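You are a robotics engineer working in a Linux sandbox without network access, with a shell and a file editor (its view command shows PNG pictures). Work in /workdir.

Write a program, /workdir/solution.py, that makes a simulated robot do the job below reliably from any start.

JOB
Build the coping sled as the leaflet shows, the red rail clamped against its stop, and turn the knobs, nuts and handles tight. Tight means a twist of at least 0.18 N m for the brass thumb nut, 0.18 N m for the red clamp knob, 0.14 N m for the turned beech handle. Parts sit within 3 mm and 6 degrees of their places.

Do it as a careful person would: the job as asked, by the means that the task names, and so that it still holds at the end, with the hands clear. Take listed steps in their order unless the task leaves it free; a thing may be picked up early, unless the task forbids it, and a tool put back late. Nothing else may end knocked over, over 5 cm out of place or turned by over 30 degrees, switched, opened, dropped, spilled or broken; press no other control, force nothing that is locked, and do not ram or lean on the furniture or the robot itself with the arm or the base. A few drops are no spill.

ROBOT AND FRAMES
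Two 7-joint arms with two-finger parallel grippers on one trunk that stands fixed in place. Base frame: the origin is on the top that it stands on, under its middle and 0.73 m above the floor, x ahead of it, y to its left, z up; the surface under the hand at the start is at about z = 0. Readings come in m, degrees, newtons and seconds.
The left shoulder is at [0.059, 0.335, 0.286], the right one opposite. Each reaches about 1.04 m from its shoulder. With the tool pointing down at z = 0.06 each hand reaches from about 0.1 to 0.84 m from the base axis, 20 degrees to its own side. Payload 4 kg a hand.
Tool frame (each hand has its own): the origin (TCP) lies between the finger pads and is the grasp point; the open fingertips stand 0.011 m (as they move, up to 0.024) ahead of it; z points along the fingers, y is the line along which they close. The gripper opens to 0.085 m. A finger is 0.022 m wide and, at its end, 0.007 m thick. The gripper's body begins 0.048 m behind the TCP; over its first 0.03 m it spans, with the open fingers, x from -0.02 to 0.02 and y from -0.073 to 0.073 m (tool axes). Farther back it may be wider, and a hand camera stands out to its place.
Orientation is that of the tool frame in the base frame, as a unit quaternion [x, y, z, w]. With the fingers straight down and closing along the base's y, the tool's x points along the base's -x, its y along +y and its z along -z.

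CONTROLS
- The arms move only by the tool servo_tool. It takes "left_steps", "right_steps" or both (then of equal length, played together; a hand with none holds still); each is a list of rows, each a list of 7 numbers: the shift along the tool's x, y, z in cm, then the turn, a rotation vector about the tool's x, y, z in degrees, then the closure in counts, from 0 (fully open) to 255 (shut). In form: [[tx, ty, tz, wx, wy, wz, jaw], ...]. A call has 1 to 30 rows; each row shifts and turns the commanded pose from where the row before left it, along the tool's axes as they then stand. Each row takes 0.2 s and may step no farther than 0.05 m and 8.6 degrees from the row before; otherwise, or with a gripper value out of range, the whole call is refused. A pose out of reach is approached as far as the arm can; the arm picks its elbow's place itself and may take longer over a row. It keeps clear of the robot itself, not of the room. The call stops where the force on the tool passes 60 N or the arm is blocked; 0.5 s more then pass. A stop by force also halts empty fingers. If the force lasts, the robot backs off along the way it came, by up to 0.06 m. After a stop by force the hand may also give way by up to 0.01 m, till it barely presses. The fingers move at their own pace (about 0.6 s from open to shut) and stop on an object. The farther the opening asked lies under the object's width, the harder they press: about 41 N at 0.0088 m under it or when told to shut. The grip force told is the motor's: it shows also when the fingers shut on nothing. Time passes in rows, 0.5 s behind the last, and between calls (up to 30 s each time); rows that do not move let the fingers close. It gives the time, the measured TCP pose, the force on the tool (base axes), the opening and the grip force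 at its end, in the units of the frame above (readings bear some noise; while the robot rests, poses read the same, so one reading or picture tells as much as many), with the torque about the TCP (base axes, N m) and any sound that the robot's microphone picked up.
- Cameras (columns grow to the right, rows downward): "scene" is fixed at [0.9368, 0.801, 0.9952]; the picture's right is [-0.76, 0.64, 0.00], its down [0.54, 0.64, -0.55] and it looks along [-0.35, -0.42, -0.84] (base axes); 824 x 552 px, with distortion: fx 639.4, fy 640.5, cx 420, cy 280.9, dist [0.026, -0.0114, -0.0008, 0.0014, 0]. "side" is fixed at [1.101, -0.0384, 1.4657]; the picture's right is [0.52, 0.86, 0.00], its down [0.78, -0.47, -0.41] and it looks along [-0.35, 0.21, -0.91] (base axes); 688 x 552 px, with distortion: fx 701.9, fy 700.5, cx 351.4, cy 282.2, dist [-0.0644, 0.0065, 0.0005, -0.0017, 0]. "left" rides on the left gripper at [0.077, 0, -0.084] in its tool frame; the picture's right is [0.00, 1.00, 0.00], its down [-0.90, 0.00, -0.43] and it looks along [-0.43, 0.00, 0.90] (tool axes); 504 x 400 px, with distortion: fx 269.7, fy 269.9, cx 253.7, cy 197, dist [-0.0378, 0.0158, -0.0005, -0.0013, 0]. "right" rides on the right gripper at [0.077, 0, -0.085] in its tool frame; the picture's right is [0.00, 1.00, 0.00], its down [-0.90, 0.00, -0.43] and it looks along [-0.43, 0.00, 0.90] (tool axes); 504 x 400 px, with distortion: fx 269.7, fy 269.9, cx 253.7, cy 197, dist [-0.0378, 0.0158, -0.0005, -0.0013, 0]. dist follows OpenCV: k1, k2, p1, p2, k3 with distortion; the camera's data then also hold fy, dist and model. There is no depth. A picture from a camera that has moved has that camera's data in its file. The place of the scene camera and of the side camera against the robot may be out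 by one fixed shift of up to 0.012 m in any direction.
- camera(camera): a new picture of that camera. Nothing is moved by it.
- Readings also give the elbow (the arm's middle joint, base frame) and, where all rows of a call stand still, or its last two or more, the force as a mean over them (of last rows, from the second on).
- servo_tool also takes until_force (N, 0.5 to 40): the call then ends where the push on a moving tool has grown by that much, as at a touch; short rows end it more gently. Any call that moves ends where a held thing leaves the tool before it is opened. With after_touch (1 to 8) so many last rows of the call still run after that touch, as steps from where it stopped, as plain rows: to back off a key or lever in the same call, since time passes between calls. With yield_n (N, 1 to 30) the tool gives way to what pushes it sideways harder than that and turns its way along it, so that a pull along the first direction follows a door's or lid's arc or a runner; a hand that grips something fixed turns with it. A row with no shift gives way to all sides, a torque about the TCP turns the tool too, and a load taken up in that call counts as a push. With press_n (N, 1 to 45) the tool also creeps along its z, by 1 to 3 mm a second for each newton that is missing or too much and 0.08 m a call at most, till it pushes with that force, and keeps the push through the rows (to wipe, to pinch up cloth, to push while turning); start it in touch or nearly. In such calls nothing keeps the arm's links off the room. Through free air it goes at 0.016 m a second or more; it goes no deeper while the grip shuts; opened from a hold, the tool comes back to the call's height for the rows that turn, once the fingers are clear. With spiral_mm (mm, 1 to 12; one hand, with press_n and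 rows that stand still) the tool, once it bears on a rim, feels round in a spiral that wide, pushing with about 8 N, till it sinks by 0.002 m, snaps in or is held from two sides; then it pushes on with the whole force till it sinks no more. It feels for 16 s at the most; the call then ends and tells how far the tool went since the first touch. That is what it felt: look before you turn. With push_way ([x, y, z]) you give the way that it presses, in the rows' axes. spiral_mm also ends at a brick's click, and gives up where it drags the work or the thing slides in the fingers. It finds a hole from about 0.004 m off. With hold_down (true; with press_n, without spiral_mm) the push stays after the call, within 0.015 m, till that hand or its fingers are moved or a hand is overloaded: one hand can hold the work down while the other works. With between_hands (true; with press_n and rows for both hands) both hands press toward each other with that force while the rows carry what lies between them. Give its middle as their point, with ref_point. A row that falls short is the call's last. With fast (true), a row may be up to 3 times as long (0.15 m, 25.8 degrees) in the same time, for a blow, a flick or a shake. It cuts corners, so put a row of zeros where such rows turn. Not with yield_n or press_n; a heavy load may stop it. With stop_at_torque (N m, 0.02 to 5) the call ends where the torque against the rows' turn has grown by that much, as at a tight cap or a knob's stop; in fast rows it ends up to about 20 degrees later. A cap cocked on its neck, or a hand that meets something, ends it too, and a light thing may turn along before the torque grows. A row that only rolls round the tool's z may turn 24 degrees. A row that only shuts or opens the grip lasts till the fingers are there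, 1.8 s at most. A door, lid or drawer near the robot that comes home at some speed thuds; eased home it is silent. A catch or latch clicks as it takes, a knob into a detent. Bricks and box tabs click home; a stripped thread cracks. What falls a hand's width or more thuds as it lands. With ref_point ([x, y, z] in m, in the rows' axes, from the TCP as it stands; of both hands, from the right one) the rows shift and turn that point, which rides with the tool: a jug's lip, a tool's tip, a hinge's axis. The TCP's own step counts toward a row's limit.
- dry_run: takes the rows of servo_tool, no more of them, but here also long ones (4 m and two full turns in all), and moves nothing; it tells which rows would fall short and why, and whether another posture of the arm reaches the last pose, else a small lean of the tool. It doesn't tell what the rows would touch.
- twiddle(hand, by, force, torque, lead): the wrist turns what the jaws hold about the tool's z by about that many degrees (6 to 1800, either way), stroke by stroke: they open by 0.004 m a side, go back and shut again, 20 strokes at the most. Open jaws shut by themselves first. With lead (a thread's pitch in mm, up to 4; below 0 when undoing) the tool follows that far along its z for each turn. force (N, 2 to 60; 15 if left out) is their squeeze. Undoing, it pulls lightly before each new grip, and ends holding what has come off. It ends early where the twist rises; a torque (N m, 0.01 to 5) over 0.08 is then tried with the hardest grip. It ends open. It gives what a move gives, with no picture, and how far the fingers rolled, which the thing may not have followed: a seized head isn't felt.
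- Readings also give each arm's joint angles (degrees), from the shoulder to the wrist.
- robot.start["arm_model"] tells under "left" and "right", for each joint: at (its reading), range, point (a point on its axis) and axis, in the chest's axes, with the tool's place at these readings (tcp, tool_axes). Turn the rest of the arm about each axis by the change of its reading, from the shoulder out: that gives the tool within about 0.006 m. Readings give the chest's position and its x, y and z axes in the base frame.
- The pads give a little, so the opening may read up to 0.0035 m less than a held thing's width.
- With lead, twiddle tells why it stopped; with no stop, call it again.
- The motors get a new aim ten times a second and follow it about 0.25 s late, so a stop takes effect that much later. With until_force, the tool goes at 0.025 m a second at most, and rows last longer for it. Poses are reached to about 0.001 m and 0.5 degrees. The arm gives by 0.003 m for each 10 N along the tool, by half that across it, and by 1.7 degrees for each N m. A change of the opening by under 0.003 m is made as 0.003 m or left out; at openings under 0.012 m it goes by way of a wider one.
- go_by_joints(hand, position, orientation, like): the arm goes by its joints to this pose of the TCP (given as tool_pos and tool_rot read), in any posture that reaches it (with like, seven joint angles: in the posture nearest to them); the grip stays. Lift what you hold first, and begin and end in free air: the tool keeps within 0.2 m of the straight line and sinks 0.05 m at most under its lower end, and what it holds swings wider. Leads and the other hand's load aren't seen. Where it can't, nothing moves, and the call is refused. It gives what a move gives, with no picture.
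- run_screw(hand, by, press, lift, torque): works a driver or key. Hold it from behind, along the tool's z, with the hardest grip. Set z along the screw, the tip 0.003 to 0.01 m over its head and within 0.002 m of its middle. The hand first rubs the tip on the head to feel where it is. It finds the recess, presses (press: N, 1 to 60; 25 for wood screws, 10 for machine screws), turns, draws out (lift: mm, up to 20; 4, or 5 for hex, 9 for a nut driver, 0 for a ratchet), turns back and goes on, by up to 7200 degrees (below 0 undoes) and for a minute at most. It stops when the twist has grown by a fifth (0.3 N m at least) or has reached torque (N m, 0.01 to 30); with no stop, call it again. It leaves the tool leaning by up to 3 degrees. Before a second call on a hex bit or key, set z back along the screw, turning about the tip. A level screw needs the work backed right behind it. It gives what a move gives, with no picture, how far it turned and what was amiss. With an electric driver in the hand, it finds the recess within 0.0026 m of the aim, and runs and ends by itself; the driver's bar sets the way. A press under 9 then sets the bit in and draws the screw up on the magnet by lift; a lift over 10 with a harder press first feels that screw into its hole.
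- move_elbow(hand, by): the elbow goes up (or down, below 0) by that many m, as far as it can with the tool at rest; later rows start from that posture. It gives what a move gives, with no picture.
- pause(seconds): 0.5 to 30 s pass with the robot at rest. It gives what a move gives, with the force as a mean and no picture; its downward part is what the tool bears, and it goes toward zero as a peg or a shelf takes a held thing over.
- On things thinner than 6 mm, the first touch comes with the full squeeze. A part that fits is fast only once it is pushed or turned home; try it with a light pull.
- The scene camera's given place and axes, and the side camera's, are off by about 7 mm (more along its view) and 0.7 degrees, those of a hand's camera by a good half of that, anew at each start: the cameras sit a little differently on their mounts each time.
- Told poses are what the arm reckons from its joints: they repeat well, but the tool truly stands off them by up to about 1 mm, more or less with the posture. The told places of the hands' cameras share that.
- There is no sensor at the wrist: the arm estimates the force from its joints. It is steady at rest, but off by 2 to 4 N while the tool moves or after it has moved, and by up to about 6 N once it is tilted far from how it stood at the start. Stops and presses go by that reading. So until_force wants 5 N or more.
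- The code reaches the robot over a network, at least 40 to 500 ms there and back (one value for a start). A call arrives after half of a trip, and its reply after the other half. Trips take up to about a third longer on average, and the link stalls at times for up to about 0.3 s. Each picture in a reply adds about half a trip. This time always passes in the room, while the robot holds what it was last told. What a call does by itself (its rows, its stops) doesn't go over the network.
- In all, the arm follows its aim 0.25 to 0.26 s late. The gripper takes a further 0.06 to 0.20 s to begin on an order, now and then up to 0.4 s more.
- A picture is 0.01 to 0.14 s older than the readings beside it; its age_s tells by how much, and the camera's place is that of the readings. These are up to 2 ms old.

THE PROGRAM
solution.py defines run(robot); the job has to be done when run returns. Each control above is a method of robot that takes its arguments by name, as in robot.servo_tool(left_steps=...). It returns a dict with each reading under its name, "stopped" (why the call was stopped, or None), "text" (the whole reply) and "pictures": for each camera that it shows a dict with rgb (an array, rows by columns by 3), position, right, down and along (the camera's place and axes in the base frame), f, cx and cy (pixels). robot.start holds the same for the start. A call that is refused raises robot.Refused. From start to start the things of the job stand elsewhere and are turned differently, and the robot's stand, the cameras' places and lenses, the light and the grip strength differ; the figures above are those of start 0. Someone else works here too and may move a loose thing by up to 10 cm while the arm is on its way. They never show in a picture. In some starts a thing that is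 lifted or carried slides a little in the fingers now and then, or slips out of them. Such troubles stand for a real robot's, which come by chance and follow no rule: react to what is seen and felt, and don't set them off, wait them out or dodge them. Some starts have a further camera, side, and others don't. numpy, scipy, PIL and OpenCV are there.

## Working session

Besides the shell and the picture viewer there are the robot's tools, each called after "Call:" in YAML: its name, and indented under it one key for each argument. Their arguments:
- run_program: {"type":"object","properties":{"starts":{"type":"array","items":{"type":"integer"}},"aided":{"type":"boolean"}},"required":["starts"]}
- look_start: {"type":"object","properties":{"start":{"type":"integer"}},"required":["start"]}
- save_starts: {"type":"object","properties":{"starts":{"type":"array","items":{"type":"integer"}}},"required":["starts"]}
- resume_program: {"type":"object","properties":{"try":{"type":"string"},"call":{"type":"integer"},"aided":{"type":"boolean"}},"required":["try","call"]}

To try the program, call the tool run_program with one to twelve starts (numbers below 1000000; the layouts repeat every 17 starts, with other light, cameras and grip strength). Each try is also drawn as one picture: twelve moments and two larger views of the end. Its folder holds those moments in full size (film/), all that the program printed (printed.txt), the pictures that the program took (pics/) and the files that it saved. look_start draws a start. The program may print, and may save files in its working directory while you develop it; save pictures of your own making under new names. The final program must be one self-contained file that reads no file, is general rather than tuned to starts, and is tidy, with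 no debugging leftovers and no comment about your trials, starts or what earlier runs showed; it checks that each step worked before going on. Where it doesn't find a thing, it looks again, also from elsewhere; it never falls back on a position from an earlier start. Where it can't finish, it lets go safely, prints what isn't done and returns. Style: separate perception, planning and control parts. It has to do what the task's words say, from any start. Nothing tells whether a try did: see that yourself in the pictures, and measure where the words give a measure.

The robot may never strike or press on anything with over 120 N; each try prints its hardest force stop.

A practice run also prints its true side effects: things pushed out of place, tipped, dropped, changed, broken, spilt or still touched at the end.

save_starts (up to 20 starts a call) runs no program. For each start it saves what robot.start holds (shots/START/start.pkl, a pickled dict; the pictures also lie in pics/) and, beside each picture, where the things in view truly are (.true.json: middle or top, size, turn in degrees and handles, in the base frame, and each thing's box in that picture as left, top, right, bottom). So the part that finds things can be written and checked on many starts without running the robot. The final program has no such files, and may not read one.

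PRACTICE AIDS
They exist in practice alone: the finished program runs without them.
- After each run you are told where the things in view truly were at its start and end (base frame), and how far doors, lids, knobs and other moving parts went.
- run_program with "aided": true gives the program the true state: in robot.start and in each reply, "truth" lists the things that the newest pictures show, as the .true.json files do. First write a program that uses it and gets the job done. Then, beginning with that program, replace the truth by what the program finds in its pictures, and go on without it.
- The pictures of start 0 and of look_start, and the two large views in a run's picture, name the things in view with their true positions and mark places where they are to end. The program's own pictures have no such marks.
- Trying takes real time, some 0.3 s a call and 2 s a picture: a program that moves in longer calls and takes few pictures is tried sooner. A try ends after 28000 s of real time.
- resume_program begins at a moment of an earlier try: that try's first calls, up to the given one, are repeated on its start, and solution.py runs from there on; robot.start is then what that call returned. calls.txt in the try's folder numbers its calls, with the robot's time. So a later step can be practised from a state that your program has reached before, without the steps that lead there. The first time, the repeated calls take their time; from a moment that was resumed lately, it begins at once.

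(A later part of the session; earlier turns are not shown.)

```bash
cd /workdir; cat src/40_arm.py
```

```text
# ======================================================================================================================
# Control
# ======================================================================================================================

SQUEEZE = 0.012  # how far under a part's width the jaws are told to close
LEAN = 0.0045  # so much of the arm's give presses with some 9 N, which keeps the loose base from turning along
SEATED, TIGHT = 0.3, 0.5  # N m: the rise that stops a stroke, and a twist beyond any doubt
DOUBT = 0.1  # N m: how far one reading of the twist is commonly off
STILL = np.zeros(6)


def along(shift):
    return np.array([0, 0, shift, 0, 0, 0])


def rolling(degrees, shift=0.0):
    """Steps that roll the tool about its axis while it advances."""
    count = max(int(np.ceil(abs(degrees) / 23.9)), 1)
    return [np.array([0, 0, shift, 0, 0, degrees]) / count] * count


class Mishap(Exception):
    """Something isn't as the plan took it to be; the spot tells where to look."""

    def __init__(self, what, spot):
        super().__init__(what)
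        self.spot = spot


class Arm:
    """One arm with its hand and its camera. Its poses are given in the frame that the scene is known in."""

    def __init__(self, robot, hand):
        self.robot, self.hand, self.reply = robot, hand, robot.start
        self.mount = None
        self.correction = Pose()  # from the pose that the arm tells to where its last picture showed it to be
        self.opening = FULL_OPENING
        self.load = None  # the part that it holds, with its pose in the tool's frame
        self.parked = False
        self.view = None  # its latest

    def reading(self, name):
        return np.array(self.reply[f"{self.hand}_{name}"], float)

    @property
    def told(self):
        return Pose(Rotation.from_quat(self.reading("tool_rot")).as_matrix(), self.reading("tool_pos"))

    @property
    def pose(self):
        return self.correction @ self.told

    @property
    def width(self):
        return float(self.reading("width"))

    @property
    def roll(self):
        return self.reading("joint angles")[6] * (1 if self.hand == "left" else -1)

    @property
    def twist(self):
        """The torque against turning a part in, while the tool points down."""
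        return self.reading("torque")[2]

    def look(self):
        picture = self.robot.camera(camera=self.hand)["pictures"][self.hand]
        self.mount = self.mount or Mount(self.told.inverse() @ camera_pose(picture))
        self.view = View(picture, self.mount, round(self.width, 4), self.load)
        return self.view

    def stand_by(self, view):
        """Takes over where a view that was just fitted shows the tool to be."""
        self.correction = view.tool @ self.told.inverse()

    def play(self, steps, openings=None, **options):
        """Plays steps (shift in metres, turn in degrees), each with its opening; tells whether they were stopped."""
        jaws = 255 * (1 - np.array(openings or [self.opening] * len(steps)) / FULL_OPENING)
        sums = np.cumsum([STILL, *steps], axis=0) * np.repeat([100, 1], 3)  # rounded as sums, so that nothing adds up
        rows = [[*step.tolist(), int(np.clip(round(jaw), 0, 255))]
                for step, jaw in zip(np.diff(sums.round(2), axis=0), jaws)]
        for first in range(0, len(rows), 30):
            self.reply = self.robot.servo_tool(**{f"{self.hand}_steps": rows[first:first + 30]}, **options)
            if self.load and self.width < self.opening + SQUEEZE / 3:
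                name, self.load, self.opening = self.load.name, None, self.width + 0.008
                raise Mishap(f"the {name} slipped out", self.pose.t)
            if self.reply["stopped"]:
                return True
        return False

    def follow(self, path, **options):
        """Goes through the poses, a row or more to each, and comes to rest."""
        steps, here = [], self.pose
        for k in range(len(path.t)):
            leg = sweep(here, path[k], shift=0.049)
            for j in range(len(leg.t)):
                step, here = here.inverse() @ leg[j], leg[j]
                steps.append(np.r_[step.t, Rotation.from_matrix(step.R).as_rotvec(degrees=True)])
        return self.play(steps + [STILL], **options)

    def glide(self, target):
        return self.follow(sweep(self.pose, target, shift=0.03))

    def settle(self, target, within=0.0003):
        """Moves to a pose close by and corrects what the joints' friction leaves."""
        for _ in range(3):
            miss = target.step_from(self.pose)
            if np.linalg.norm(miss[3:]) < within and np.linalg.norm(miss[:3]) < 8 * within:
                break
            self.glide(target)

    def feel(self, target, force, gently=False):
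        """Goes straight down to a pose unless something is in the way; gives the height that is left."""
        for _ in range(3):
            before, start = self.reading("contact_force"), self.pose
            path = sweep(start, target, shift=0.002 if gently else 0.005 if start.t[2] - target.t[2] < 0.13 else 0.01)
            stopped = self.follow(path, until_force=force)
            moved = np.linalg.norm(self.pose.t - start.t)
            if not stopped or moved < 0.001 or np.linalg.norm(self.reading("contact_force") - before) > force / 2:
                break
        return self.pose.t[2] - target.t[2]

    def rise(self, by):
        self.glide(self.pose.shifted(by * UP))

    def open(self, opening):
        self.load, self.opening = None, min(opening, FULL_OPENING)
        self.play([STILL])

    def shut_on(self, width):
        """Grips; tells whether something of this width is between the pads."""
        self.opening = max(width - SQUEEZE, 0)
        self.play([STILL] * 2)
        return -0.004 < self.width - width < 0.0028

    def lift_elbow(self, within=0.12):
        """Brings the elbow back over the arm after rolls have swung it aside."""
        if np.linalg.norm(self.reading("elbow") - Posture(self.hand, self.pose).elbow) > within:
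            with contextlib.suppress(self.robot.Refused):
                self.reply = self.robot.move_elbow(hand=self.hand, by=0.3)

    def stroke(self, degrees, pitch):
        """Leans on the held part and rolls it along its thread; tells whether a rising torque stopped that."""
        return self.play([along(LEAN), *rolling(degrees, pitch * degrees / 360)], stop_at_torque=SEATED)

    def regrip(self, rise, degrees, width):
        """Lets go of a part on its thread, rolls back and grips it again."""
        steps = [along(-rise), STILL, *rolling(-degrees), STILL, STILL]
        self.play(steps, [width + 0.012] * (len(steps) - 1) + [self.opening])

    def tighten(self, idle):
        """Leans on the held part and turns it on in small steps; tells whether it resisted as a tight part does.
        Idle is the twist that the arm tells without a load. Where the pads slip, many small readings add up."""
        self.play([along(LEAN)])
        evidence = 0.0
        twists = []  #DEBUG
        for _ in range(12):
            self.play(rolling(4))
            evidence += self.twist - idle - DOUBT
            twists.append(self.twist - idle)  #DEBUG
            if self.twist - idle > TIGHT or not -7 * DOUBT < evidence < 14 * DOUBT:
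                break
        dbg('   twists', np.round(twists, 2), 'idle', round(idle, 2), 'ev', round(evidence, 2), self.reading("contact_force"))  #DEBUG
        return self.twist - idle > TIGHT or evidence > 6 * DOUBT
```

```bash
cd /workdir; cat src/00_head.py src/12_hand.py src/14_kit.py src/26_scene.py
```

```text
"""Builds the coping sled of the leaflet with two arms and their hand cameras.

The file has five parts: geometry (shapes of the kit and of the hand), perception (where things are),
planning (how to take and set them), control (how the arms move and feel) and the job itself.
Lengths are in metres unless a name or a comment says otherwise; shapes are drawn in millimetres.
"""
import collections
import contextlib
import functools
import itertools
from dataclasses import dataclass, field, replace

import cv2
import numpy as np
from scipy import ndimage
from scipy.spatial import ConvexHull
from scipy.spatial.transform import Rotation



FULL_OPENING = 0.0851
PAD = np.array([0.0219, 0.0067, 0.0374])  # a finger pad's size along the tool's x, y and z


def fingertip(width):
    """How far the fingertips stand ahead of the TCP at this opening."""
    return 0.0111 + np.sqrt(0.0575 ** 2 - (0.037 - (FULL_OPENING - width) / 2) ** 2) - 0.044


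@functools.lru_cache(64)
def finger_shape(width):
    """In the tool's frame: the two pads, their backs, the inner and the outer links, and the palm."""
    inner, tip, pad = width / 2 / MM, fingertip(width) / MM, PAD / MM
    shape = Shape(spacing=2.0)
    for side in (-1, 1):
        shape.box(pad, (0, side * (inner + pad[1] / 2), tip - pad[2] / 2))
    back = [(inner + 7, tip - 1), (inner + 12, tip - 10), (inner + 15, tip - 38), (inner + 7, tip - 38)]
    inner_link = [(inner + 2, tip - 40), (inner + 13, tip - 40), (inner + 16, tip - 50), (20, -82), (6, -80)]
    outer_link = [(inner + 13, tip - 40), (inner + 30, tip - 47), (inner + 33, tip - 56), (62, -68), (70, -90),
                  (20, -85)]
    for section, half in ((back, 7.5), (inner_link, 19.5), (outer_link, 14)):
        for side in (-1, 1):
            shape.add_solid([(x, side * y, z) for y, z in section for x in (-half, half)])
    return shape.add_block((-31, 31), (-38, 38), (-64, -100))


def wrist_shape():
    """In the tool's frame: the hand behind its fingers, with both cameras' housings."""
    shape = Shape().cylinder(40, -250, -92).add_block((-20, 20), (-20, 20), (-47, -70))
    shape.add_block((-55, -30), (-19, 19), (-78, -124)).add_block((36, 75), (-47, 47), (-134, -172))
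    return shape.add_block((60, 97), (-24, 24), (-78, -122)).add_block((36, 62), (-15, 15), (-102, -126))


@functools.lru_cache(64)
def hand_points(width):
    """Points on the fingers' ends, on their links and on the rest of the hand, each with the margin (mm) it adds."""
    solids = finger_shape(width).solids
    groups = ((solids[:4], 0.004, 0), (solids[4:], 0.007, 3), (wrist_shape().solids, 0.012, 6))
    return [(np.vstack([solid.surface(spacing) for solid in group]), margin) for group, spacing, margin in groups]

BASE_TOP, MAT_TOP = 12.0, 8.5  # mm
CLAMP_STUDS = [(side * 38.5, -20) for side in (-1, 1)]
DOWELS = [(side * 38.5, -62) for side in (-1, 1)]
VISOR_STUDS = [(side * 115, 66) for side in (-1, 1)]
HANDLE_STUDS = [(side * 115, -48) for side in (-1, 1)]
PEG_HOLES = [(38.5, 22), (38.5, 64)]
MAT_PINS = {16.5: [(120, -95), (60, -95), (120, 25), (60, 25), (115, 92), (35, 92), (-110, 25), (-110, 92)],
            20.5: [(120, -35), (60, -35), (0, -35), (-60, -35)]}  # by the height of their tops


def base_shape():
    shape = Shape().box((289.6, 179.6, BASE_TOP), (0, 0, BASE_TOP / 2)).box((31.8, 9.8, 10), (0, -82, 17))
    for places, radius, top in ((CLAMP_STUDS, 3.5, 56), (DOWELS, 3.5, 21.5), (VISOR_STUDS, 2.8, 74),
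                                (HANDLE_STUDS, 3.3, 24)):
        for at in places:
            shape.lathe([(BASE_TOP, radius), (top - 1, radius), (top, radius - 0.6)], at, rims=(1,))
    for at in PEG_HOLES:
        shape.hole(4.0, BASE_TOP, 1, at)
    return shape


def pin_mat_shape():
    shape = Shape().box((309.6, 249.6, MAT_TOP), (0, 0, MAT_TOP / 2))
    for top, places in MAT_PINS.items():
        for at in places:
            shape.cylinder(2.3, MAT_TOP, top, at, rims=(1,))
    return shape


def block_mat_shape():
    shape = Shape().box((309.6, 249.6, MAT_TOP), (0, 0, MAT_TOP / 2))
    for y in (50, 100):
        shape.box((22, 22, 32), (-110, y, MAT_TOP + 16)).hole(4.1, MAT_TOP + 32, 1, (-110, y))
    for x in (-60, 60):
        shape.add_block((x - 5, x + 5), (-122, -68), (MAT_TOP, 18.5))
    return shape


def leaflet_shape():
    """A card that leans back from its foot, with the frames of its lowest pictures on the face toward x."""
    face, across, up = axes = turn(NORTH, -30).T
    shape = Shape().box((3, 420, 297), up * 153 - face * 1.5, axes)
    frames = [((y, 12), (y, 100)) for y in (-121, -41, 80)] + [((y, 15), (y, 83)) for y in (85, 195)]
    frames += [((-201, 100), (201, 100)), ((85, 15), (195, 15)), ((85, 83), (195, 83))]
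    for start, end in np.array(frames) @ (across, up):
        shape.add_creases(np.linspace(start, end, 16), unit(end - start), face, face, 50, 50)
    return shape


def block_shape(size, hole_radius=0.0, hole_y=0.0):
    shape = Shape(spacing=4.0).box(size)
    for side in (-1, 1) if hole_radius else ():
        shape.bore(hole_radius, size[2], (0, side * hole_y))
    return shape


def ring_shape(radius, height, hole_radius):
    return Shape().cylinder(radius, -height / 2, height / 2).bore(hole_radius, height)


def knob_shape():
    shape = Shape(coloured=4).star(18.2, 2.65, 0.4, 13.1)
    return shape.cylinder(10.9, -13.1, 0.4, rims=(-1,)).hole(4.3, -13.1, -1)


def nut_shape():
    return Shape(coloured=2).cylinder(13.1, -3, 8).cylinder(7.5, -8, -3, rims=(-1,)).bore(2.7, 16)


def peg_shape():
    shape = Shape().cylinder(7.7, 9.2, 21.5).cylinder(3.7, -19.5, 9.2, rims=(-1,))
    return shape.lathe([(-21.5, 2.6), (-19.5, 3.7)], rims=())


def handle_shape():
    shape = Shape(coloured=2).lathe([(-14.4, 10.1), (6.4, 15.8), (26, 16), (31.3, 14.8), (37.6, 7.7)], rims=(1,))
    return shape.lathe([(-37.6, 14.7), (-14.4, 10.1)], rims=(-1,)).hole(4.4, -37.6, -1)


@dataclass
class Kind:
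    """A sort of thing. Blocks are long along y, round things stand along z."""
    shape: Shape
    colour: str
    form: str  # "round", "block", or "board" for what stands level on the bench and isn't picked up
    count: int = 1
    either_way_up: bool = False
    clear_score: float = 0.62  # a find that scores this much needs no second opinion
    lying: float = 90  # the tilt at which it comes to rest when it falls over
    lobes: int = 24  # how many turns about z leave it the same

    def __post_init__(self):
        if self.form == "block":
            self.either_way_up, self.lobes = True, 2

    @property
    def height(self):
        return np.ptp(self.shape.corners[:, 2])


KINDS = {
    "base": Kind(base_shape(), "blue", "board"),
    "pin mat": Kind(pin_mat_shape(), "mat", "board"),
    "block mat": Kind(block_mat_shape(), "mat", "board"),
    "leaflet": Kind(leaflet_shape(), "paper", "board"),
    "visor": Kind(block_shape((47.7, 280, 7.7), 3.4, 115), "amber", "block"),
    "rail": Kind(block_shape((36.1, 166, 21.4)), "orange", "block"),
    "fence": Kind(block_shape((39.9, 76, 11.6), 4.0, 21), "walnut", "block", 2),
    "backer": Kind(block_shape((36.1, 76, 21.6), 4.0, 21), "pine", "block"),
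    "bar": Kind(block_shape((26, 115.2, 11.5), 4.1, 38.5), "metal", "block"),
    "knob": Kind(knob_shape(), "red", "round", 2, clear_score=0.52, lying=58, lobes=6),
    "handle": Kind(handle_shape(), "beech", "round", 2, clear_score=0.55, lying=88),
    "nut": Kind(nut_shape(), "brass", "round", 2, lying=44),
    "peg": Kind(peg_shape(), "yellow", "round", 2, clear_score=0.55, lying=82),
    "collar": Kind(ring_shape(10, 9.8, 4.5), "black", "round", 2, True),
    "washer": Kind(ring_shape(10, 4.8, 3.8), "white", "round", 2, True),
    "pillar": Kind(ring_shape(9, 40, 3.4), "metal", "round", 2, True, 0.55),
}


@dataclass(eq=False)
class Place:
    """Where a part belongs, in the frame of the sled's base and in millimetres."""
    name: str
    at: tuple  # the part's middle
    height: float
    travel: float  # from where it first meets its studs, holes or neighbours down to its seat
    drop: float = 0  # how far it may be left to slide down by itself
    yaw: float = 0
    pitch: float = 0  # of its thread
    slide: float = 0  # it is lowered so far short of its stop, along the base's y, and then pushed up to it

    @property
    def pose(self):
        return Pose(turn(UP, self.yaw), np.r_[self.at, self.height] * MM)

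    def upright(self, on_base, height):
        """A pose near this one that stands upright over the place, at a height."""
        return Pose(swing(on_base.axis, UP) @ on_base.R, np.r_[self.pose.t[:2], height])

    def misses(self, on_base):
        """How far a pose lies aside of the place and above it (mm), and by how many degrees it is turned."""
        kind, offset = KINDS[self.name], self.pose.local(on_base.t) / MM
        tilt = min(on_base.tilt, 180 - on_base.tilt) if kind.either_way_up else on_base.tilt
        yaw = wrap(2 * (heading(on_base.R[:, 1]) - heading(self.pose.R[:, 1]))) / 2 if kind.form == "block" else 0
        return np.hypot(*offset[:2]), offset[2], np.hypot(tilt, yaw)

    def seats(self, on_base):
        aside, above, turned = self.misses(on_base)
        return np.hypot(aside, above) < 2.4 and turned < (2.5 if KINDS[self.name].form == "block" else 5)

    def threads(self, on_base):
        """Whether a part in this pose sits on the place's threaded stud, at any height."""
        aside, above, turned = self.misses(on_base)
        return self.pitch and aside < 5 and -3 < above < self.travel + 2 and turned < 10


LEAFLET = [
    *(Place("fence", (x, -41), 18.6, travel=43.4, drop=3) for x, _ in CLAMP_STUDS),
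    Place("backer", (38.5, 43), 23.6, travel=0),
    Place("rail", (0, 6), 23.6, travel=12, slide=2),
    *(Place("peg", at, 25.9, travel=30.2, drop=13) for at in PEG_HOLES),
    *(Place("collar", at, 29.6, travel=31.4, drop=14) for at in CLAMP_STUDS),
    Place("bar", (0, -20), 40.6, travel=21.4, drop=3, yaw=90),
    *(Place("knob", at, 59.7, travel=9.4, pitch=1.25) for at in CLAMP_STUDS),
    *(Place("pillar", at, 32.6, travel=61.4, drop=14) for at in VISOR_STUDS),
    Place("visor", (0, 66), 56.6, travel=21.4, drop=3, yaw=90),
    *(Place("washer", at, 63.1, travel=13.4, drop=9) for at in VISOR_STUDS),
    *(Place("nut", at, 73.6, travel=8.4, pitch=1.0) for at in VISOR_STUDS),
    *(Place("handle", at, 50.2, travel=11.4, pitch=1.25) for at in HANDLE_STUDS),
]


BEYOND = Thing("the rest of the bench", Shape().add_block((100, 850), (-600, -380), (0, 60))
               .add_block((100, 400), (-600, -560), (0, 280)), Pose())


SEEN = 0.36  # a thing that scores less where it should be is not there
TELLING = 25  # outline points that a view has to show of the sled to tell where it is


class Scene:
    """What is known of the things on the bench."""

    def __init__(self):
        self.things = []
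        self.rng = np.random.default_rng(0)

    def named(self, *names):
        return [thing for thing in self.things if thing.name in names]

    def besides(self, thing):
        return [other for other in self.things if other is not thing]

    @property
    def base(self):
        return self.named("base")[0]

    @property
    def mats(self):
        return self.named("pin mat", "block mat")

    @property
    def boards(self):
        return self.named("base") + self.mats

    @property
    def loose(self):
        return [thing for thing in self.things if thing.kind.form != "board" and not thing.place]

    @property
    def built(self):
        return [thing for thing in self.things if thing.place]

    @property
    def open_places(self):
        return [place for place in LEAFLET if all(thing.place is not place for thing in self.things)]

    @property
    def unsecured(self):
        """The parts that are built in but that nothing holds yet."""
        clamped = all(bar.place for bar in self.named("bar"))
        return [part for part in self.named("backer", "rail") if part.place and not clamped]

    def on_base(self, thing):
        return self.base.pose.inverse() @ thing.pose

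    def part_at(self, place):
        """A part that lies in this place, or sits on its thread, and isn't yet taken as built in."""
        parts = [(part, self.on_base(part)) for part in self.loose if part.name == place.name]
        return next((part for part, pose in parts if place.seats(pose) or place.threads(pose)), None)

    def missing(self, load=None):
        held = [load.name] if load else []
        counts = {name: kind.count - len(self.named(name)) - held.count(name) for name, kind in KINDS.items()}
        return {name: count for name, count in counts.items() if count > 0}

    def relief(self, without=None):
        return Relief(self.besides(without) + [BEYOND])

    def ground(self):
        """What a loose thing may lie on."""
        return Relief(self.boards + [t for t in self.things if t.place and t.kind.form == "block"], True)

    def learn(self, views):
        """Calibrates the cameras on the first views of the bench and finds everything in them.
        Tells whether the base and the mats were there."""
        mounts = list({id(view.mount): view.mount for view in views}.values())
        for mount in mounts:
            own = [view for view in views if view.mount is mount]
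            align_with_fingers(own[:6])
            mount.cast = colour_cast(own)
        for reaches in ((6, 5, 4, 3, 2), (3, 2)):
            self.things = find_boards(views, BENCH_AREA, self.rng)
            adjust(views, {board: on_bench(board.pose) for board in self.things}, self.things, reaches, mounts)
        if len(self.boards) < 3:
            return False
        self.things.append(find_leaflet(views, self.things, self.rng))
        self.search(views, BENCH_AREA)
        priors = {board: on_bench(board.pose) for board in self.boards}
        adjust(views, priors | {part: near(part.pose, 10, 0.02) for part in self.loose}, self.things, (2, 1.5), mounts)
        self.settle(self.loose)
        return True

    def search(self, views, area, load=None):
        """Looks in the views for the parts that are missing: first for plain cases, then also on top of others."""
        for thorough in (False, True):
            for name, count in self.missing(load).items():
                if KINDS[name].form != "board":
                    known = self.things + [view.load for view in views if view.load]
                    grounds = [self.ground(), Relief(self.things)] if thorough else [self.ground()]
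                    self.things += find_all(name, count, views, known, grounds, area, self.rng, thorough)

    def settle(self, parts):
        """Sets parts that were seen to stand all but upright, on the ground or on a thread, exactly so."""
        ground = self.ground()
        for part in parts:
            upright = UP * np.sign(part.pose.axis[2])
            if angle_between(part.pose.axis, upright) < (4 if part.kind.form == "round" and part.name != "peg" else 1.5):
                part.pose = Pose(swing(part.pose.axis, upright) @ part.pose.R, part.pose.t)
                above = part.corners[:, 2].min() - ground.height(part.pose.t)
                if abs(above) < 0.0015:
                    part.pose = part.pose.shifted(-above * UP)
        for place in self.open_places[:1]:
            part = self.part_at(place)
            if place.pitch and part in parts:
                part.pose = self.base.pose @ place.upright(self.on_base(part), part.pose.t[2])

    def move_base(self, pose):
        self.base.pose = pose
        for thing in self.things:
            if thing.on_base:
                thing.pose = pose @ thing.on_base

    def find_sled(self, views, reach):
        """The base with all that is built in as one thing, close to where it was or else anywhere within reach;
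        and the other things."""
        shape, members = Shape(), [self.base] + self.built
        for thing in members:
            shape.include(thing.shape, self.on_base(thing), 5 if thing.place else 1)
        sled, others = replace(self.base, shape=shape), [thing for thing in self.things if thing not in members]
        found = fit(sled, views, others, on_bench(sled.pose, 2, 0.004), (9, 6, 4, 3, 2))
        judge(found, views, others)
        if found.exposed < TELLING:
            return found.at(sled.pose), others
        if found.score < 0.55:
            far = find_level(sled, (reach, reach), 30, views, others, self.rng)
            found = far if far.exposed > TELLING and far.score > max(found.score + 0.15, 0.45) else found
        return found, others

    def follow(self, views, reach, part=None, prior=resting):
        """Follows the sled and a part in new views, and finds where the arm truly stood for each.
        Tells whether both show where they are now thought to be."""
        sled, others = self.find_sled(views, reach)
        self.move_base(sled.pose)
        priors = {mat: on_bench(mat.pose, 0.1, 0.0003) for mat in self.mats} | {sled: on_bench(sled.pose, 1, 0.002)}
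        if part:
            priors[part], part.on_base = prior(part), None
            part.pose = fit(part, views, neighbours(part, self.things), priors[part], (7, 5, 3)).pose
        adjust(views, priors, [sled] + others, (3, 2, 2, 1.5))
        self.move_base(sled.pose)
        self.base.score, self.base.exposed = sled.score, sled.exposed  #DEBUG
        if part:
            judge(part, views, neighbours(part, self.things))
        return (sled.exposed < TELLING or sled.score > SEEN) and (not part or part.score > SEEN)

    def seen_again(self, part, views, least=2):
        """A part fitted anew to the views that show it well, if there are enough of them."""
        others = neighbours(part, self.things)
        showing = [view for view in best_views(views, part, 5) if shown_share(part, view, others) > 0.5]
        if len(showing) < least:
            return None
        seen = fit(part, showing, others, near(part.pose, (1, 1, 10) if part.place else 10, 0.01))
        judge(seen, showing, others)
        return seen

    def out_of_place(self, parts, views, least=2):
        """Those of the built-in parts that the views show to have left their places."""
        sights = [(part, self.seen_again(part, views, least)) for part in parts]
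        return [part for part, seen in sights
                if seen and (seen.score < SEEN - 0.1 or not part.place.seats(self.on_base(seen)))]

    def seek_on_stud(self, place, views):
        """Looks for a missing part at its place, at any height on the way down."""
        kind, seat = KINDS[place.name], self.base.pose @ place.pose
        trials = []
        for height, yaw in itertools.product(np.arange(0, place.travel + 1, 4), (0, 20, 40) if kind.lobes == 6 else [0]):
            guess = Thing(place.name, kind.shape, seat.turned(UP, yaw).shifted(height * MM * UP))
            self.things.append(guess)
            trials.append(self.seen_again(guess, views))
            self.things.pop()
        found = [part for part in trials if part and part.score > SEEN + 0.08 and
                 not any(overlaps(part, other) for other in self.loose)]
        self.things += sorted(found, key=lambda part: -part.score)[:1]

    def review(self, views, area, load=None):
        """Checks all that new views show, and looks in the area for whatever is no longer where it was."""
        self.follow(views, 0.12)
        for part in self.out_of_place(self.unsecured, views):
            part.place = part.on_base = None
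        doubtful = []
        for part in self.loose:
            in_area = all(low - 0.02 < at < high + 0.02 for at, (low, high) in zip(part.pose.t, area))
            seen = in_area and self.seen_again(part, views)
            if seen and seen.score < part.kind.clear_score - 0.05:
                self.things.remove(part)
                doubtful += [part] * int(seen.score > SEEN)
            elif seen:
                part.pose, part.score, part.on_base = seen.pose, seen.score, None
        for place in self.open_places[:1]:
            if place.name in self.missing(load):
                self.seek_on_stud(place, views)
        self.search(views, area, load)
        for part in doubtful:
            if part.name in self.missing(load) and not any(overlaps(part, other) for other in self.loose):
                self.things.append(part)
        self.settle([part for part in self.loose if not part.on_base])
```

```bash
cd /workdir; cat src/22_fit.py src/24_search.py
```

```text
def near(pose, degrees, shift, axes=np.eye(3), pivot=None):
    """A prior that keeps a fit near a pose, with the spreads of its turns about and its shifts along the axes."""
    spreads = np.r_[np.broadcast_to(np.radians(degrees), 3), np.broadcast_to(shift, 3)]
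    rows = np.kron(np.eye(2), axes.T) * 2 / spreads[:, None]
    if pivot is not None:
        rows[3:, :3] = np.cross(pivot - pose.t, rows[3:, 3:])
    return lambda fitted: (rows, rows @ pose.step_from(fitted))


def levelled(pose):
    """The nearest pose that stands level on the bench."""
    return Pose(swing(pose.axis, UP) @ pose.R, pose.t * (1, 1, 0))


def on_bench(pose, degrees=90.0, shift=1.0):
    """The prior of a board that may have slid so far."""
    return near(levelled(pose), (0.02, 0.02, degrees), (shift, shift, 0.00005))


def resting(part):
    """The prior of a part that may have been nudged where it lies."""
    return near(part.pose, (2, 2, 6) if part.pose.tilt < 1 else 5, (0.004, 0.004, 0.0003))


def placed(part):
    """The prior of a part that has been let go of in its place."""
    return near(part.pose, (2, 2, 10), 0.003)


def fit(thing, views, others=(), prior=None, reaches=(5, 3, 2, 2, 1.5)):
    """Moves a thing until its outline lies on the edges in the views. The prior gives (rows, misses) for a pose."""
    for reach in reaches:
        normal, right = np.diag([30.0] * 3 + [3e4] * 3), np.zeros(6)
        for view in views:
            edges = find_edges(thing, view, others, reach)
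            rows, weights = edges.rows(thing.pose.t), edges.weights(0.7 * reach)
            normal += rows.T @ (rows * weights[:, None])
            right += rows.T @ (edges.offsets * weights)
        if prior:
            rows, misses = prior(thing.pose)
            normal += rows.T @ rows
            right += rows.T @ misses
        thing = thing.at(thing.pose.nudged(np.linalg.solve(normal, right)))
    return thing


def shown_core(thing, view, others):
    """Rows and columns of those points of a thing's body that a view shows."""
    core = thing.pose(thing.shape.core)
    rows, columns, shown = view.cells(view.project(core))
    shown &= ~hidden(core, view.pose.t, in_the_way(thing, view, others))
    return rows[shown], columns[shown]


def shown_share(thing, view, others):
    return len(shown_core(thing, view, others)[0]) / len(thing.shape.core)


def judge(thing, views, others):
    """Sets the thing's score: the share of its outline that shows, less for a part of the wrong colour.
    Gives the evidence for it, which grows with the length of that outline."""
    edges = [find_edges(thing, view, others, 2) for view in views]
    thing.exposed = sum(each.expected.sum() for each in edges)
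    thing.score = sum(each.matches(1.15) for each in edges) / (thing.exposed + 5)
    if thing.kind.form != "board":
        colours = np.concatenate([view.colour(thing.kind.colour)[shown_core(thing, view, others)] for view in views])
        colour = (colours.sum() / 255 + 0.5) / (len(colours) + 3)
        thing.score *= 0.4 + 0.6 * min(colour / (0.05 if thing.kind.colour == "metal" else 0.4), 1)
    return (thing.score - 0.3) * thing.exposed


def camera_rows(edges, view):
    """How the offsets answer to a turn and a shift of the camera along its own axes."""
    return -edges.rows(view.pose.t) @ np.kron(np.eye(2), view.told.R)


def mount_prior(mount):
    return near(Pose(), 0.8, 0.008)(mount.error)


def align_with_fingers(views):
    """A first measure of where one hand's camera sits, from where its own fingers show."""
    mount, fingers = views[0].mount, [view.fingers for view in views]

    def agreement(shift):
        mount.error = Pose(t=shift)
        return sum(find_edges(thing, view, [], 3).matches(2.8) for thing, view in zip(fingers[:3], views))

    steps = np.arange(-8, 9, 2) * MM
    mount.error = Pose(t=max(itertools.product(steps, steps, (-0.005, 0, 0.005)), key=agreement))
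    for reach in (4, 3, 2, 2, 1.5, 1.5):
        rows, misses = mount_prior(mount)
        normal, right = rows.T @ rows, rows.T @ misses
        for thing, view in zip(fingers, views):
            edges = find_edges(thing, view, [], reach)
            rows, weights = camera_rows(edges, view), edges.weights(0.7 * reach) / len(views)
            normal += rows.T @ (rows * weights[:, None])
            right += rows.T @ (edges.offsets * weights)
        mount.error = mount.error.nudged(np.linalg.solve(normal, right))


def colour_cast(views):
    """A camera's colour cast, from the bare bench, the mats and the base, which fill most of its pictures."""
    seen = np.vstack([view.tints[~view.blind][::173, :2] for view in views])
    middles = np.array([COLOURS[name][0][:2] for name in GROUND_COLOURS])

    def likelihood(cast):
        misses = ((seen[:, None] - middles - cast) ** 2).sum(-1)
        return np.log(0.02 + np.exp(-misses / 0.045 ** 2) @ (1, 0.6, 0.2)).sum()

    cast = np.array(max(itertools.product(np.arange(-0.24, 0.25, 0.03), repeat=2), key=likelihood))
    for radius in (0.07, 0.05, 0.04):
        misses = np.vstack([seen - middle - cast for middle in middles[:2]])
        cast += np.median(misses[np.linalg.norm(misses, axis=1) < radius], axis=0)
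    return tuple(cast)


def adjust(views, priors, scenery, reaches, mounts=()):
    """Fits each view's slack, the poses of the things that have priors, and the given mounts, all together."""
    block = {id(item): np.arange(6 * k, 6 * k + 6) for k, item in enumerate([*mounts, *views, *priors])}

    def add(items, rows, misses, weights=1.0):
        index = np.concatenate([block[id(item)] for item in items])
        normal[np.ix_(index, index)] += (rows.T * weights) @ rows
        right[index] += (rows.T * weights) @ misses

    for reach in reaches:
        normal, right = np.zeros((6 * len(block),) * 2), np.zeros(6 * len(block))
        for mount in mounts:
            add([mount], *mount_prior(mount))
        for thing, prior in priors.items():
            add([thing], *prior(thing.pose))
        for view in views:
            add([view], *near(Pose(), 0.07, 0.0006)(view.slack))
            movers = [view.mount, view] if mounts else [view]
            if mounts:
                edges = find_edges(view.fingers, view, [], reach)
                add([view.mount], camera_rows(edges, view), edges.offsets, 0.3 * edges.weights(0.6 * reach))
            for thing in priors:
                if view.inside(view.project(thing.pose(thing.shape.core)), 0).any():
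                    edges = find_edges(thing, view, [other for other in scenery if other is not thing], reach)
                    rows = np.hstack([camera_rows(edges, view)] * len(movers) + [edges.rows(thing.pose.t)])
                    add([*movers, thing], rows, edges.offsets, edges.weights(0.6 * reach))
        step = np.linalg.solve(normal, right)
        for mount in mounts:
            mount.error = mount.error.nudged(step[block[id(mount)]])
        for view in views:
            view.slack = view.slack.nudged(step[block[id(view)]])
        for thing in priors:
            thing.pose = thing.pose.nudged(step[block[id(thing)]])


def fit_in_hand(load, view):
    """A held part's pose in the tool's frame. It is taken to sit as before unless the view shows that it slid."""
    tool, before = view.tool, load.at(view.tool @ load.pose)
    pads = tool(UP * (fingertip(view.width) - 0.007))
    firm = fit(before, [view], (), near(before.pose, (0.3, 2, 0.5), np.array([0.6, 0.3, 0.4]) * MM, tool.R, pads))
    candidates = [firm]
    for slid in (0, 0.003, 0.007):
        start = before.at(before.pose.shifted(-slid * UP))
        sliding = near(start.pose, (0.5, 6, 1), np.array([2, 0.4, 0]) * MM + 0.004 * np.abs(tool.R[2]), tool.R, pads)
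        candidates.append(fit(start, [view], (), sliding, (8, 6, 4, 3, 2, 2, 1.5)))
    for thing in candidates:
        judge(thing, [view], ())
    best = max(candidates, key=lambda thing: thing.score + 0.08 * (thing is firm))
    return best.at(tool.inverse() @ best.pose)


BENCH_AREA = ((0.30, 0.78), (-0.37, 0.80))  # where the kit may lie, along x and y


def best_views(views, thing, count):
    """The views that show a thing largest and most fully."""
    points = thing.pose(thing.shape.core)
    merit = [view.cells(view.project(points))[2].mean() ** 2 / np.linalg.norm(view.pose.t - thing.pose.t)
             for view in views]
    return [views[k] for k in np.argsort(merit)[::-1][:count] if merit[k] > 0.25 * max(merit) > 0]


def rough_scores(kind, poses, views, blur, rng):
    """How well each of many poses agrees with edges and colour in the views."""
    core = kind.shape.core.astype(np.float32)
    edge_sum, edge_count, colour_sum, colour_count = np.zeros((4, len(poses.t)))
    for view in views:
        camera = view.pose
        turned = (camera.R.T @ poses.R).transpose(0, 2, 1).astype(np.float32)
        origin = camera.local(poses.t)[:, None].astype(np.float32)
        points, tangents, weight = kind.shape.sample(100, rng).outline(-(turned @ origin[:, 0, :, None])[..., 0])
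        points, tangents = points @ turned + origin, tangents @ turned
        run = tangents[..., :2] * points[..., 2:] - points[..., :2] * tangents[..., 2:]
        direction = np.rint(np.arctan2(run[..., 1], run[..., 0]) * (EDGE_DIRECTIONS / np.pi)).astype(np.int32)
        rows, columns, shown = view.cells(view.pixels(points))
        distance = view.edge_distances[direction % EDGE_DIRECTIONS, rows, columns] / np.float32(4 * blur)
        edge_sum += (weight * shown / (1 + distance ** 2)).sum(1)
        edge_count += (weight * (0.3 + 0.7 * shown)).sum(1)
        rows, columns, shown = view.cells(view.pixels(core @ turned + origin))
        colour_sum += (view.colour(kind.colour)[rows, columns] * shown).sum(1) / 255
        colour_count += shown.sum(1)
    colour_weight = 0.2 if kind.colour == "metal" else 0.25 * blur
    return edge_sum / (edge_count + 5) + colour_weight * colour_sum / (colour_count + 5)


def evolve(poses, score, spreads, blurs, rng, families=12, children=14):
    """The best few poses, best first, after the best of a crowd have bred for some generations."""
    for generation, blur in enumerate(blurs):
        scores = score(poses, blur)
        if generation == 0:
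            best = np.argsort(-scores)[:families]
        else:
            best = scores.reshape(families, children).argmax(1) + np.arange(families) * children
        parents = poses[best[np.argsort(-scores[best])]]
        steps = rng.normal(size=(families, children, 6)) * blur @ spreads
        steps[:, 0] = 0
        poses = parents[np.repeat(np.arange(families), children)].nudged(steps.reshape(-1, 6))
    return [parents[k] for k in range(families)]


def resting_poses(kind, spot, ground, count, rng):
    """Random poses in which a thing might rest near a spot."""
    if kind.form == "round":
        tilt = rng.choice([0, 180, 90, kind.lying, -1], count, p=[0.2, 0.1, 0.2, 0.25, 0.25])
        tilt = np.where(tilt < 0, np.degrees(np.arccos(rng.uniform(-1, 1, count))), tilt)
        spin = np.where(np.isin(tilt, (90, kind.lying)), 30, rng.uniform(0, 360, count))
    elif kind.form == "block":
        tilt = rng.choice([0, 90, -1], count, p=[0.6, 0.1, 0.3])
        spin = np.where(tilt == 90, 0, rng.uniform(0, 360, count))
        tilt = np.where(tilt < 0, rng.uniform(0, 25, count), tilt)
    else:
        tilt = spin = np.zeros(count)
    rotations = Rotation.from_euler("ZYZ", np.c_[rng.uniform(0, 360, count), tilt, spin], degrees=True).as_matrix()
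    shifts = np.c_[spot[:2] + rng.normal(0, 0.002 + 0.12 * kind.shape.radius, (count, 2)), np.zeros(count)]
    if kind.form != "board":
        under = ground.height(shifts + rng.normal(0, 0.003, (count, 3)))
        shifts -= (rotations @ kind.shape.solids[0].centre) * (1, 1, 0)
        shifts[:, 2] = under - (kind.shape.corners @ rotations[:, 2].T).min(0)
        shifts[:, 2] += (rng.random(count) < 0.3) * rng.uniform(0, 0.012, count)
        shifts[:, 2] -= ~np.isin(tilt, (0, 90, 180)) * rng.random(count) * under.clip(0, 0.009)
        if not ground.plates_only:
            skin = kind.shape.skin @ rotations.swapaxes(1, 2) + shifts[:, None]
            shifts[::2, 2] += ground.lift(skin[::2], 1, 0)
    return Pose(rotations, shifts)


def same_pose(kind, a, b, shift, degrees):
    axis = 2 if kind.form == "round" else 1
    apart = angle_between(a.R[:, axis], b.R[:, axis])
    if kind.either_way_up:
        apart = min(apart, 180 - apart)
    return np.linalg.norm(a.t - b.t) < shift and apart < degrees


def neighbours(thing, things):
    return [other for other in things if other is not thing and
            np.linalg.norm(other.pose.t - thing.pose.t) < other.shape.radius + thing.shape.radius + 0.06]


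def find_near(name, spot, views, known, ground, rng, effort=1):
    """The best fitting pose of a kind of thing near a spot: a crowd of poses evolves, and its best are fitted."""
    kind = KINDS[name]
    guess = Thing(name, kind.shape, Pose(t=spot))
    views, others, size = best_views(views, guess, 5), neighbours(guess, known), kind.shape.radius
    if len(views) < 2:
        return guess
    free = np.array([0, 0, 1, 1, 1, 0] if kind.form == "board" else [0.6, 0.6, 1, 1, 1, 0.7])
    crowd = evolve(resting_poses(kind, spot, ground, 900 * effort, rng),
                   lambda poses, blur: rough_scores(kind, poses, views, blur, rng),
                   np.diag(free * 0.0005 * np.repeat([1 / size, 1], 3)),
                   (8, 8, 5, 4, 3, 2, 2, 1.5) if size > 0.055 else (4, 3, 3, 2, 2, 1.5, 1.5), rng, 12 * effort)
    starts = []
    for pose in crowd:
        if len(starts) < 2 + effort and not any(same_pose(kind, pose, other, 0.004, 20) for other in starts):
            starts.append(pose)
    if kind.form == "board":
        starts += [starts[0].turned(UP, yaw) for yaw in (90, 180, 270)]
    found = [fit(guess.at(pose), views, others, on_bench(pose) if kind.form == "board" else None,
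                 (8, 5, 3, 2, 1.5) if size > 0.055 else (3, 2, 2, 1.5)) for pose in starts]
    best = max(found, key=lambda thing: judge(thing, views, others))
    if kind.form == "round" and not kind.either_way_up:
        centre = kind.shape.solids[0].centre * (name != "handle")
        flipped = fit(best.at(best.pose @ Pose(turn(EAST, 180), 2 * centre)), views, others, None, (3, 2, 2, 1.5))
        best = max((best, flipped), key=lambda thing: judge(thing, views, others))
    if kind.either_way_up and best.pose.tilt > 90:
        best.pose = best.pose.turned(NORTH, 180)
    return best


def find_level(guess, shifts, degrees, views, others, rng):
    """A board anywhere within so far (along x and y) and so many degrees of a guess."""
    steps = rng.uniform(-1, 1, (6000, 6)) * (0, 0, np.radians(degrees), *shifts, 0)
    kind = replace(guess.kind, shape=guess.shape)
    crowd = evolve(guess.pose.nudged(steps), lambda poses, blur: rough_scores(kind, poses, views, blur, rng),
                   np.diag([0, 0, 0.004, 0.0015, 0.0015, 0]), (6, 5, 4, 4, 3, 3, 2, 2, 1.5), rng, 30, 20)
    found = [fit(guess.at(pose), views, others, on_bench(pose)) for pose in [guess.pose] + crowd[:5]]
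    return max(found, key=lambda thing: judge(thing, views, others))


def find_leaflet(views, boards, rng):
    """The leaflet behind the boards. Its long lines also fit when it is slid along its foot, so that is tried."""
    behind = Thing("leaflet", KINDS["leaflet"].shape, Pose(t=(BENCH_AREA[0][0] + 0.05, 0.15, 0)))
    found = find_level(behind, (0.1, 0.35), 25, views, boards, rng)
    slid = [found.at(found.pose @ Pose(t=NORTH * shift * MM)) for shift in range(-100, 101, 2)]
    return max(slid, key=lambda thing: judge(thing, views, boards))


def likely_spots(name, views, known, ground, area, by_colour):
    """Places in the area where the views agree on the thing's colour, or on edges, that no known thing explains."""
    kind = KINDS[name]
    step = 0.006 if kind.form == "board" else 0.003
    grid = np.stack(np.meshgrid(np.arange(*area[0], step), np.arange(*area[1], step), [0.0], indexing="ij"), -1)[:, :, 0]
    extent = np.ptp(kind.shape.solids[0].corners, axis=0)
    heights = {0.008} if kind.form == "board" else {min(extent) / 2, kind.height / 2 + kind.shape.solids[0].centre[2]}
    if name in ("washer", "visor", "pillar"):
        heights.add(kind.height + 0.008 * (name != "pillar"))
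    floor = ground.height(grid, 0 if ground.plates_only else int(kind.shape.radius / MM / 3))
    points = grid + (floor + np.array(sorted(heights))[:, None, None])[..., None] * UP
    total, seen = np.zeros((2,) + points.shape[:-1])
    for view in views:
        explained = np.zeros(view.size, bool)
        for thing in known if ground.plates_only else ():
            plate = thing.kind.form == "board" and thing.name != "leaflet" and kind.form != "board"
            explained |= view.silhouette(thing.pose, thing.shape.solids[int(plate):], 2)
        signs = view.colour(kind.colour) / 255 if by_colour else view.edge_distances.min(0) < 14
        rows, columns, shown = view.cells(view.project(points))
        weight = (shown & ~explained[rows, columns]) * 0.08 / ((points - view.pose.t) ** 2).sum(-1)
        total += weight * signs[rows, columns]
        seen += weight
    blur = 0.28 * np.sqrt(extent[0] * extent[1]) / step
    merit = np.max([cv2.GaussianBlur(share, (0, 0), blur) for share in total / (seen + 0.7)], axis=0)
    peaks = np.argwhere((merit == ndimage.maximum_filter(merit, 7)) & (merit > 0.03))
    return [grid[cell] + UP * (floor[cell] + 0.012) for cell in sorted(map(tuple, peaks), key=lambda c: -merit[c])]


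def promising(name, spots, views, ground, rng):
    """The spots in the order of a quick trial of poses at each."""
    kind = KINDS[name]

    def trial(spot):
        close = best_views(views, Thing(name, kind.shape, Pose(t=spot)), 4)
        return rough_scores(kind, resting_poses(kind, spot, ground, 400, rng), close, 2.5, rng).max()

    return sorted(spots, key=trial, reverse=True)


def overlaps(thing, other):
    """Whether two finds claim the same space."""
    return any((b.distance(a.pose(a.shape.core)) < 0).mean() > 0.25 for a, b in ((thing, other), (other, thing)))


def spots_to_try(name, wanted, views, known, grounds, area, rng, thorough):
    """Where a thing may lie, likeliest first, each spot with the ground that it would rest on there."""
    for ground in grounds:
        spots = likely_spots(name, views, known, ground, area, True)[:12 if thorough else wanted + 3]
        if thorough:
            spots += likely_spots(name, views, known, ground, area, False)[:30]
            spots = promising(name, spots, views, ground, rng)[:wanted + 5]
        yield from ((spot, ground) for spot in spots)


def find_all(name, wanted, views, known, grounds, area, rng, thorough):
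    """Up to so many things of a kind in the area, besides the known ones. Only a thorough search gives weak finds."""
    kind, found, clear = KINDS[name], [], []
    for spot, ground in spots_to_try(name, wanted, views, known, grounds, area, rng, thorough):
        if any(thing.distance(spot[None])[0] < 0.004 for thing in clear):
            continue
        thing = find_near(name, spot, views, known, ground, rng, 2 if thorough else 1)
        if thing.score > kind.clear_score - 0.15 * thorough and not any(overlaps(thing, other) for other in known):
            if all(thing.score > other.score for other in found if overlaps(thing, other)):
                found = [other for other in found if not overlaps(thing, other)] + [thing]
        clear = [thing for thing in found if thing.score > kind.clear_score]
        if len(clear) >= wanted:
            break
    return sorted(found, key=lambda thing: -thing.score)[:wanted]


def find_boards(views, area, rng):
    """The base and the two mats, each at the likeliest of the places that have its colour."""
    boards, bench = [], Relief([], True)
    for name in ("base", "pin mat", "block mat"):
        found = [find_near(name, spot, views, boards, bench, rng)
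                 for spot in likely_spots(name, views, boards, bench, area, True)[:3]]
        found = [thing for thing in found if thing.score > 0.2 and not any(overlaps(thing, b) for b in boards)]
        boards += sorted(found, key=lambda thing: -thing.score)[:1]
    return boards
```

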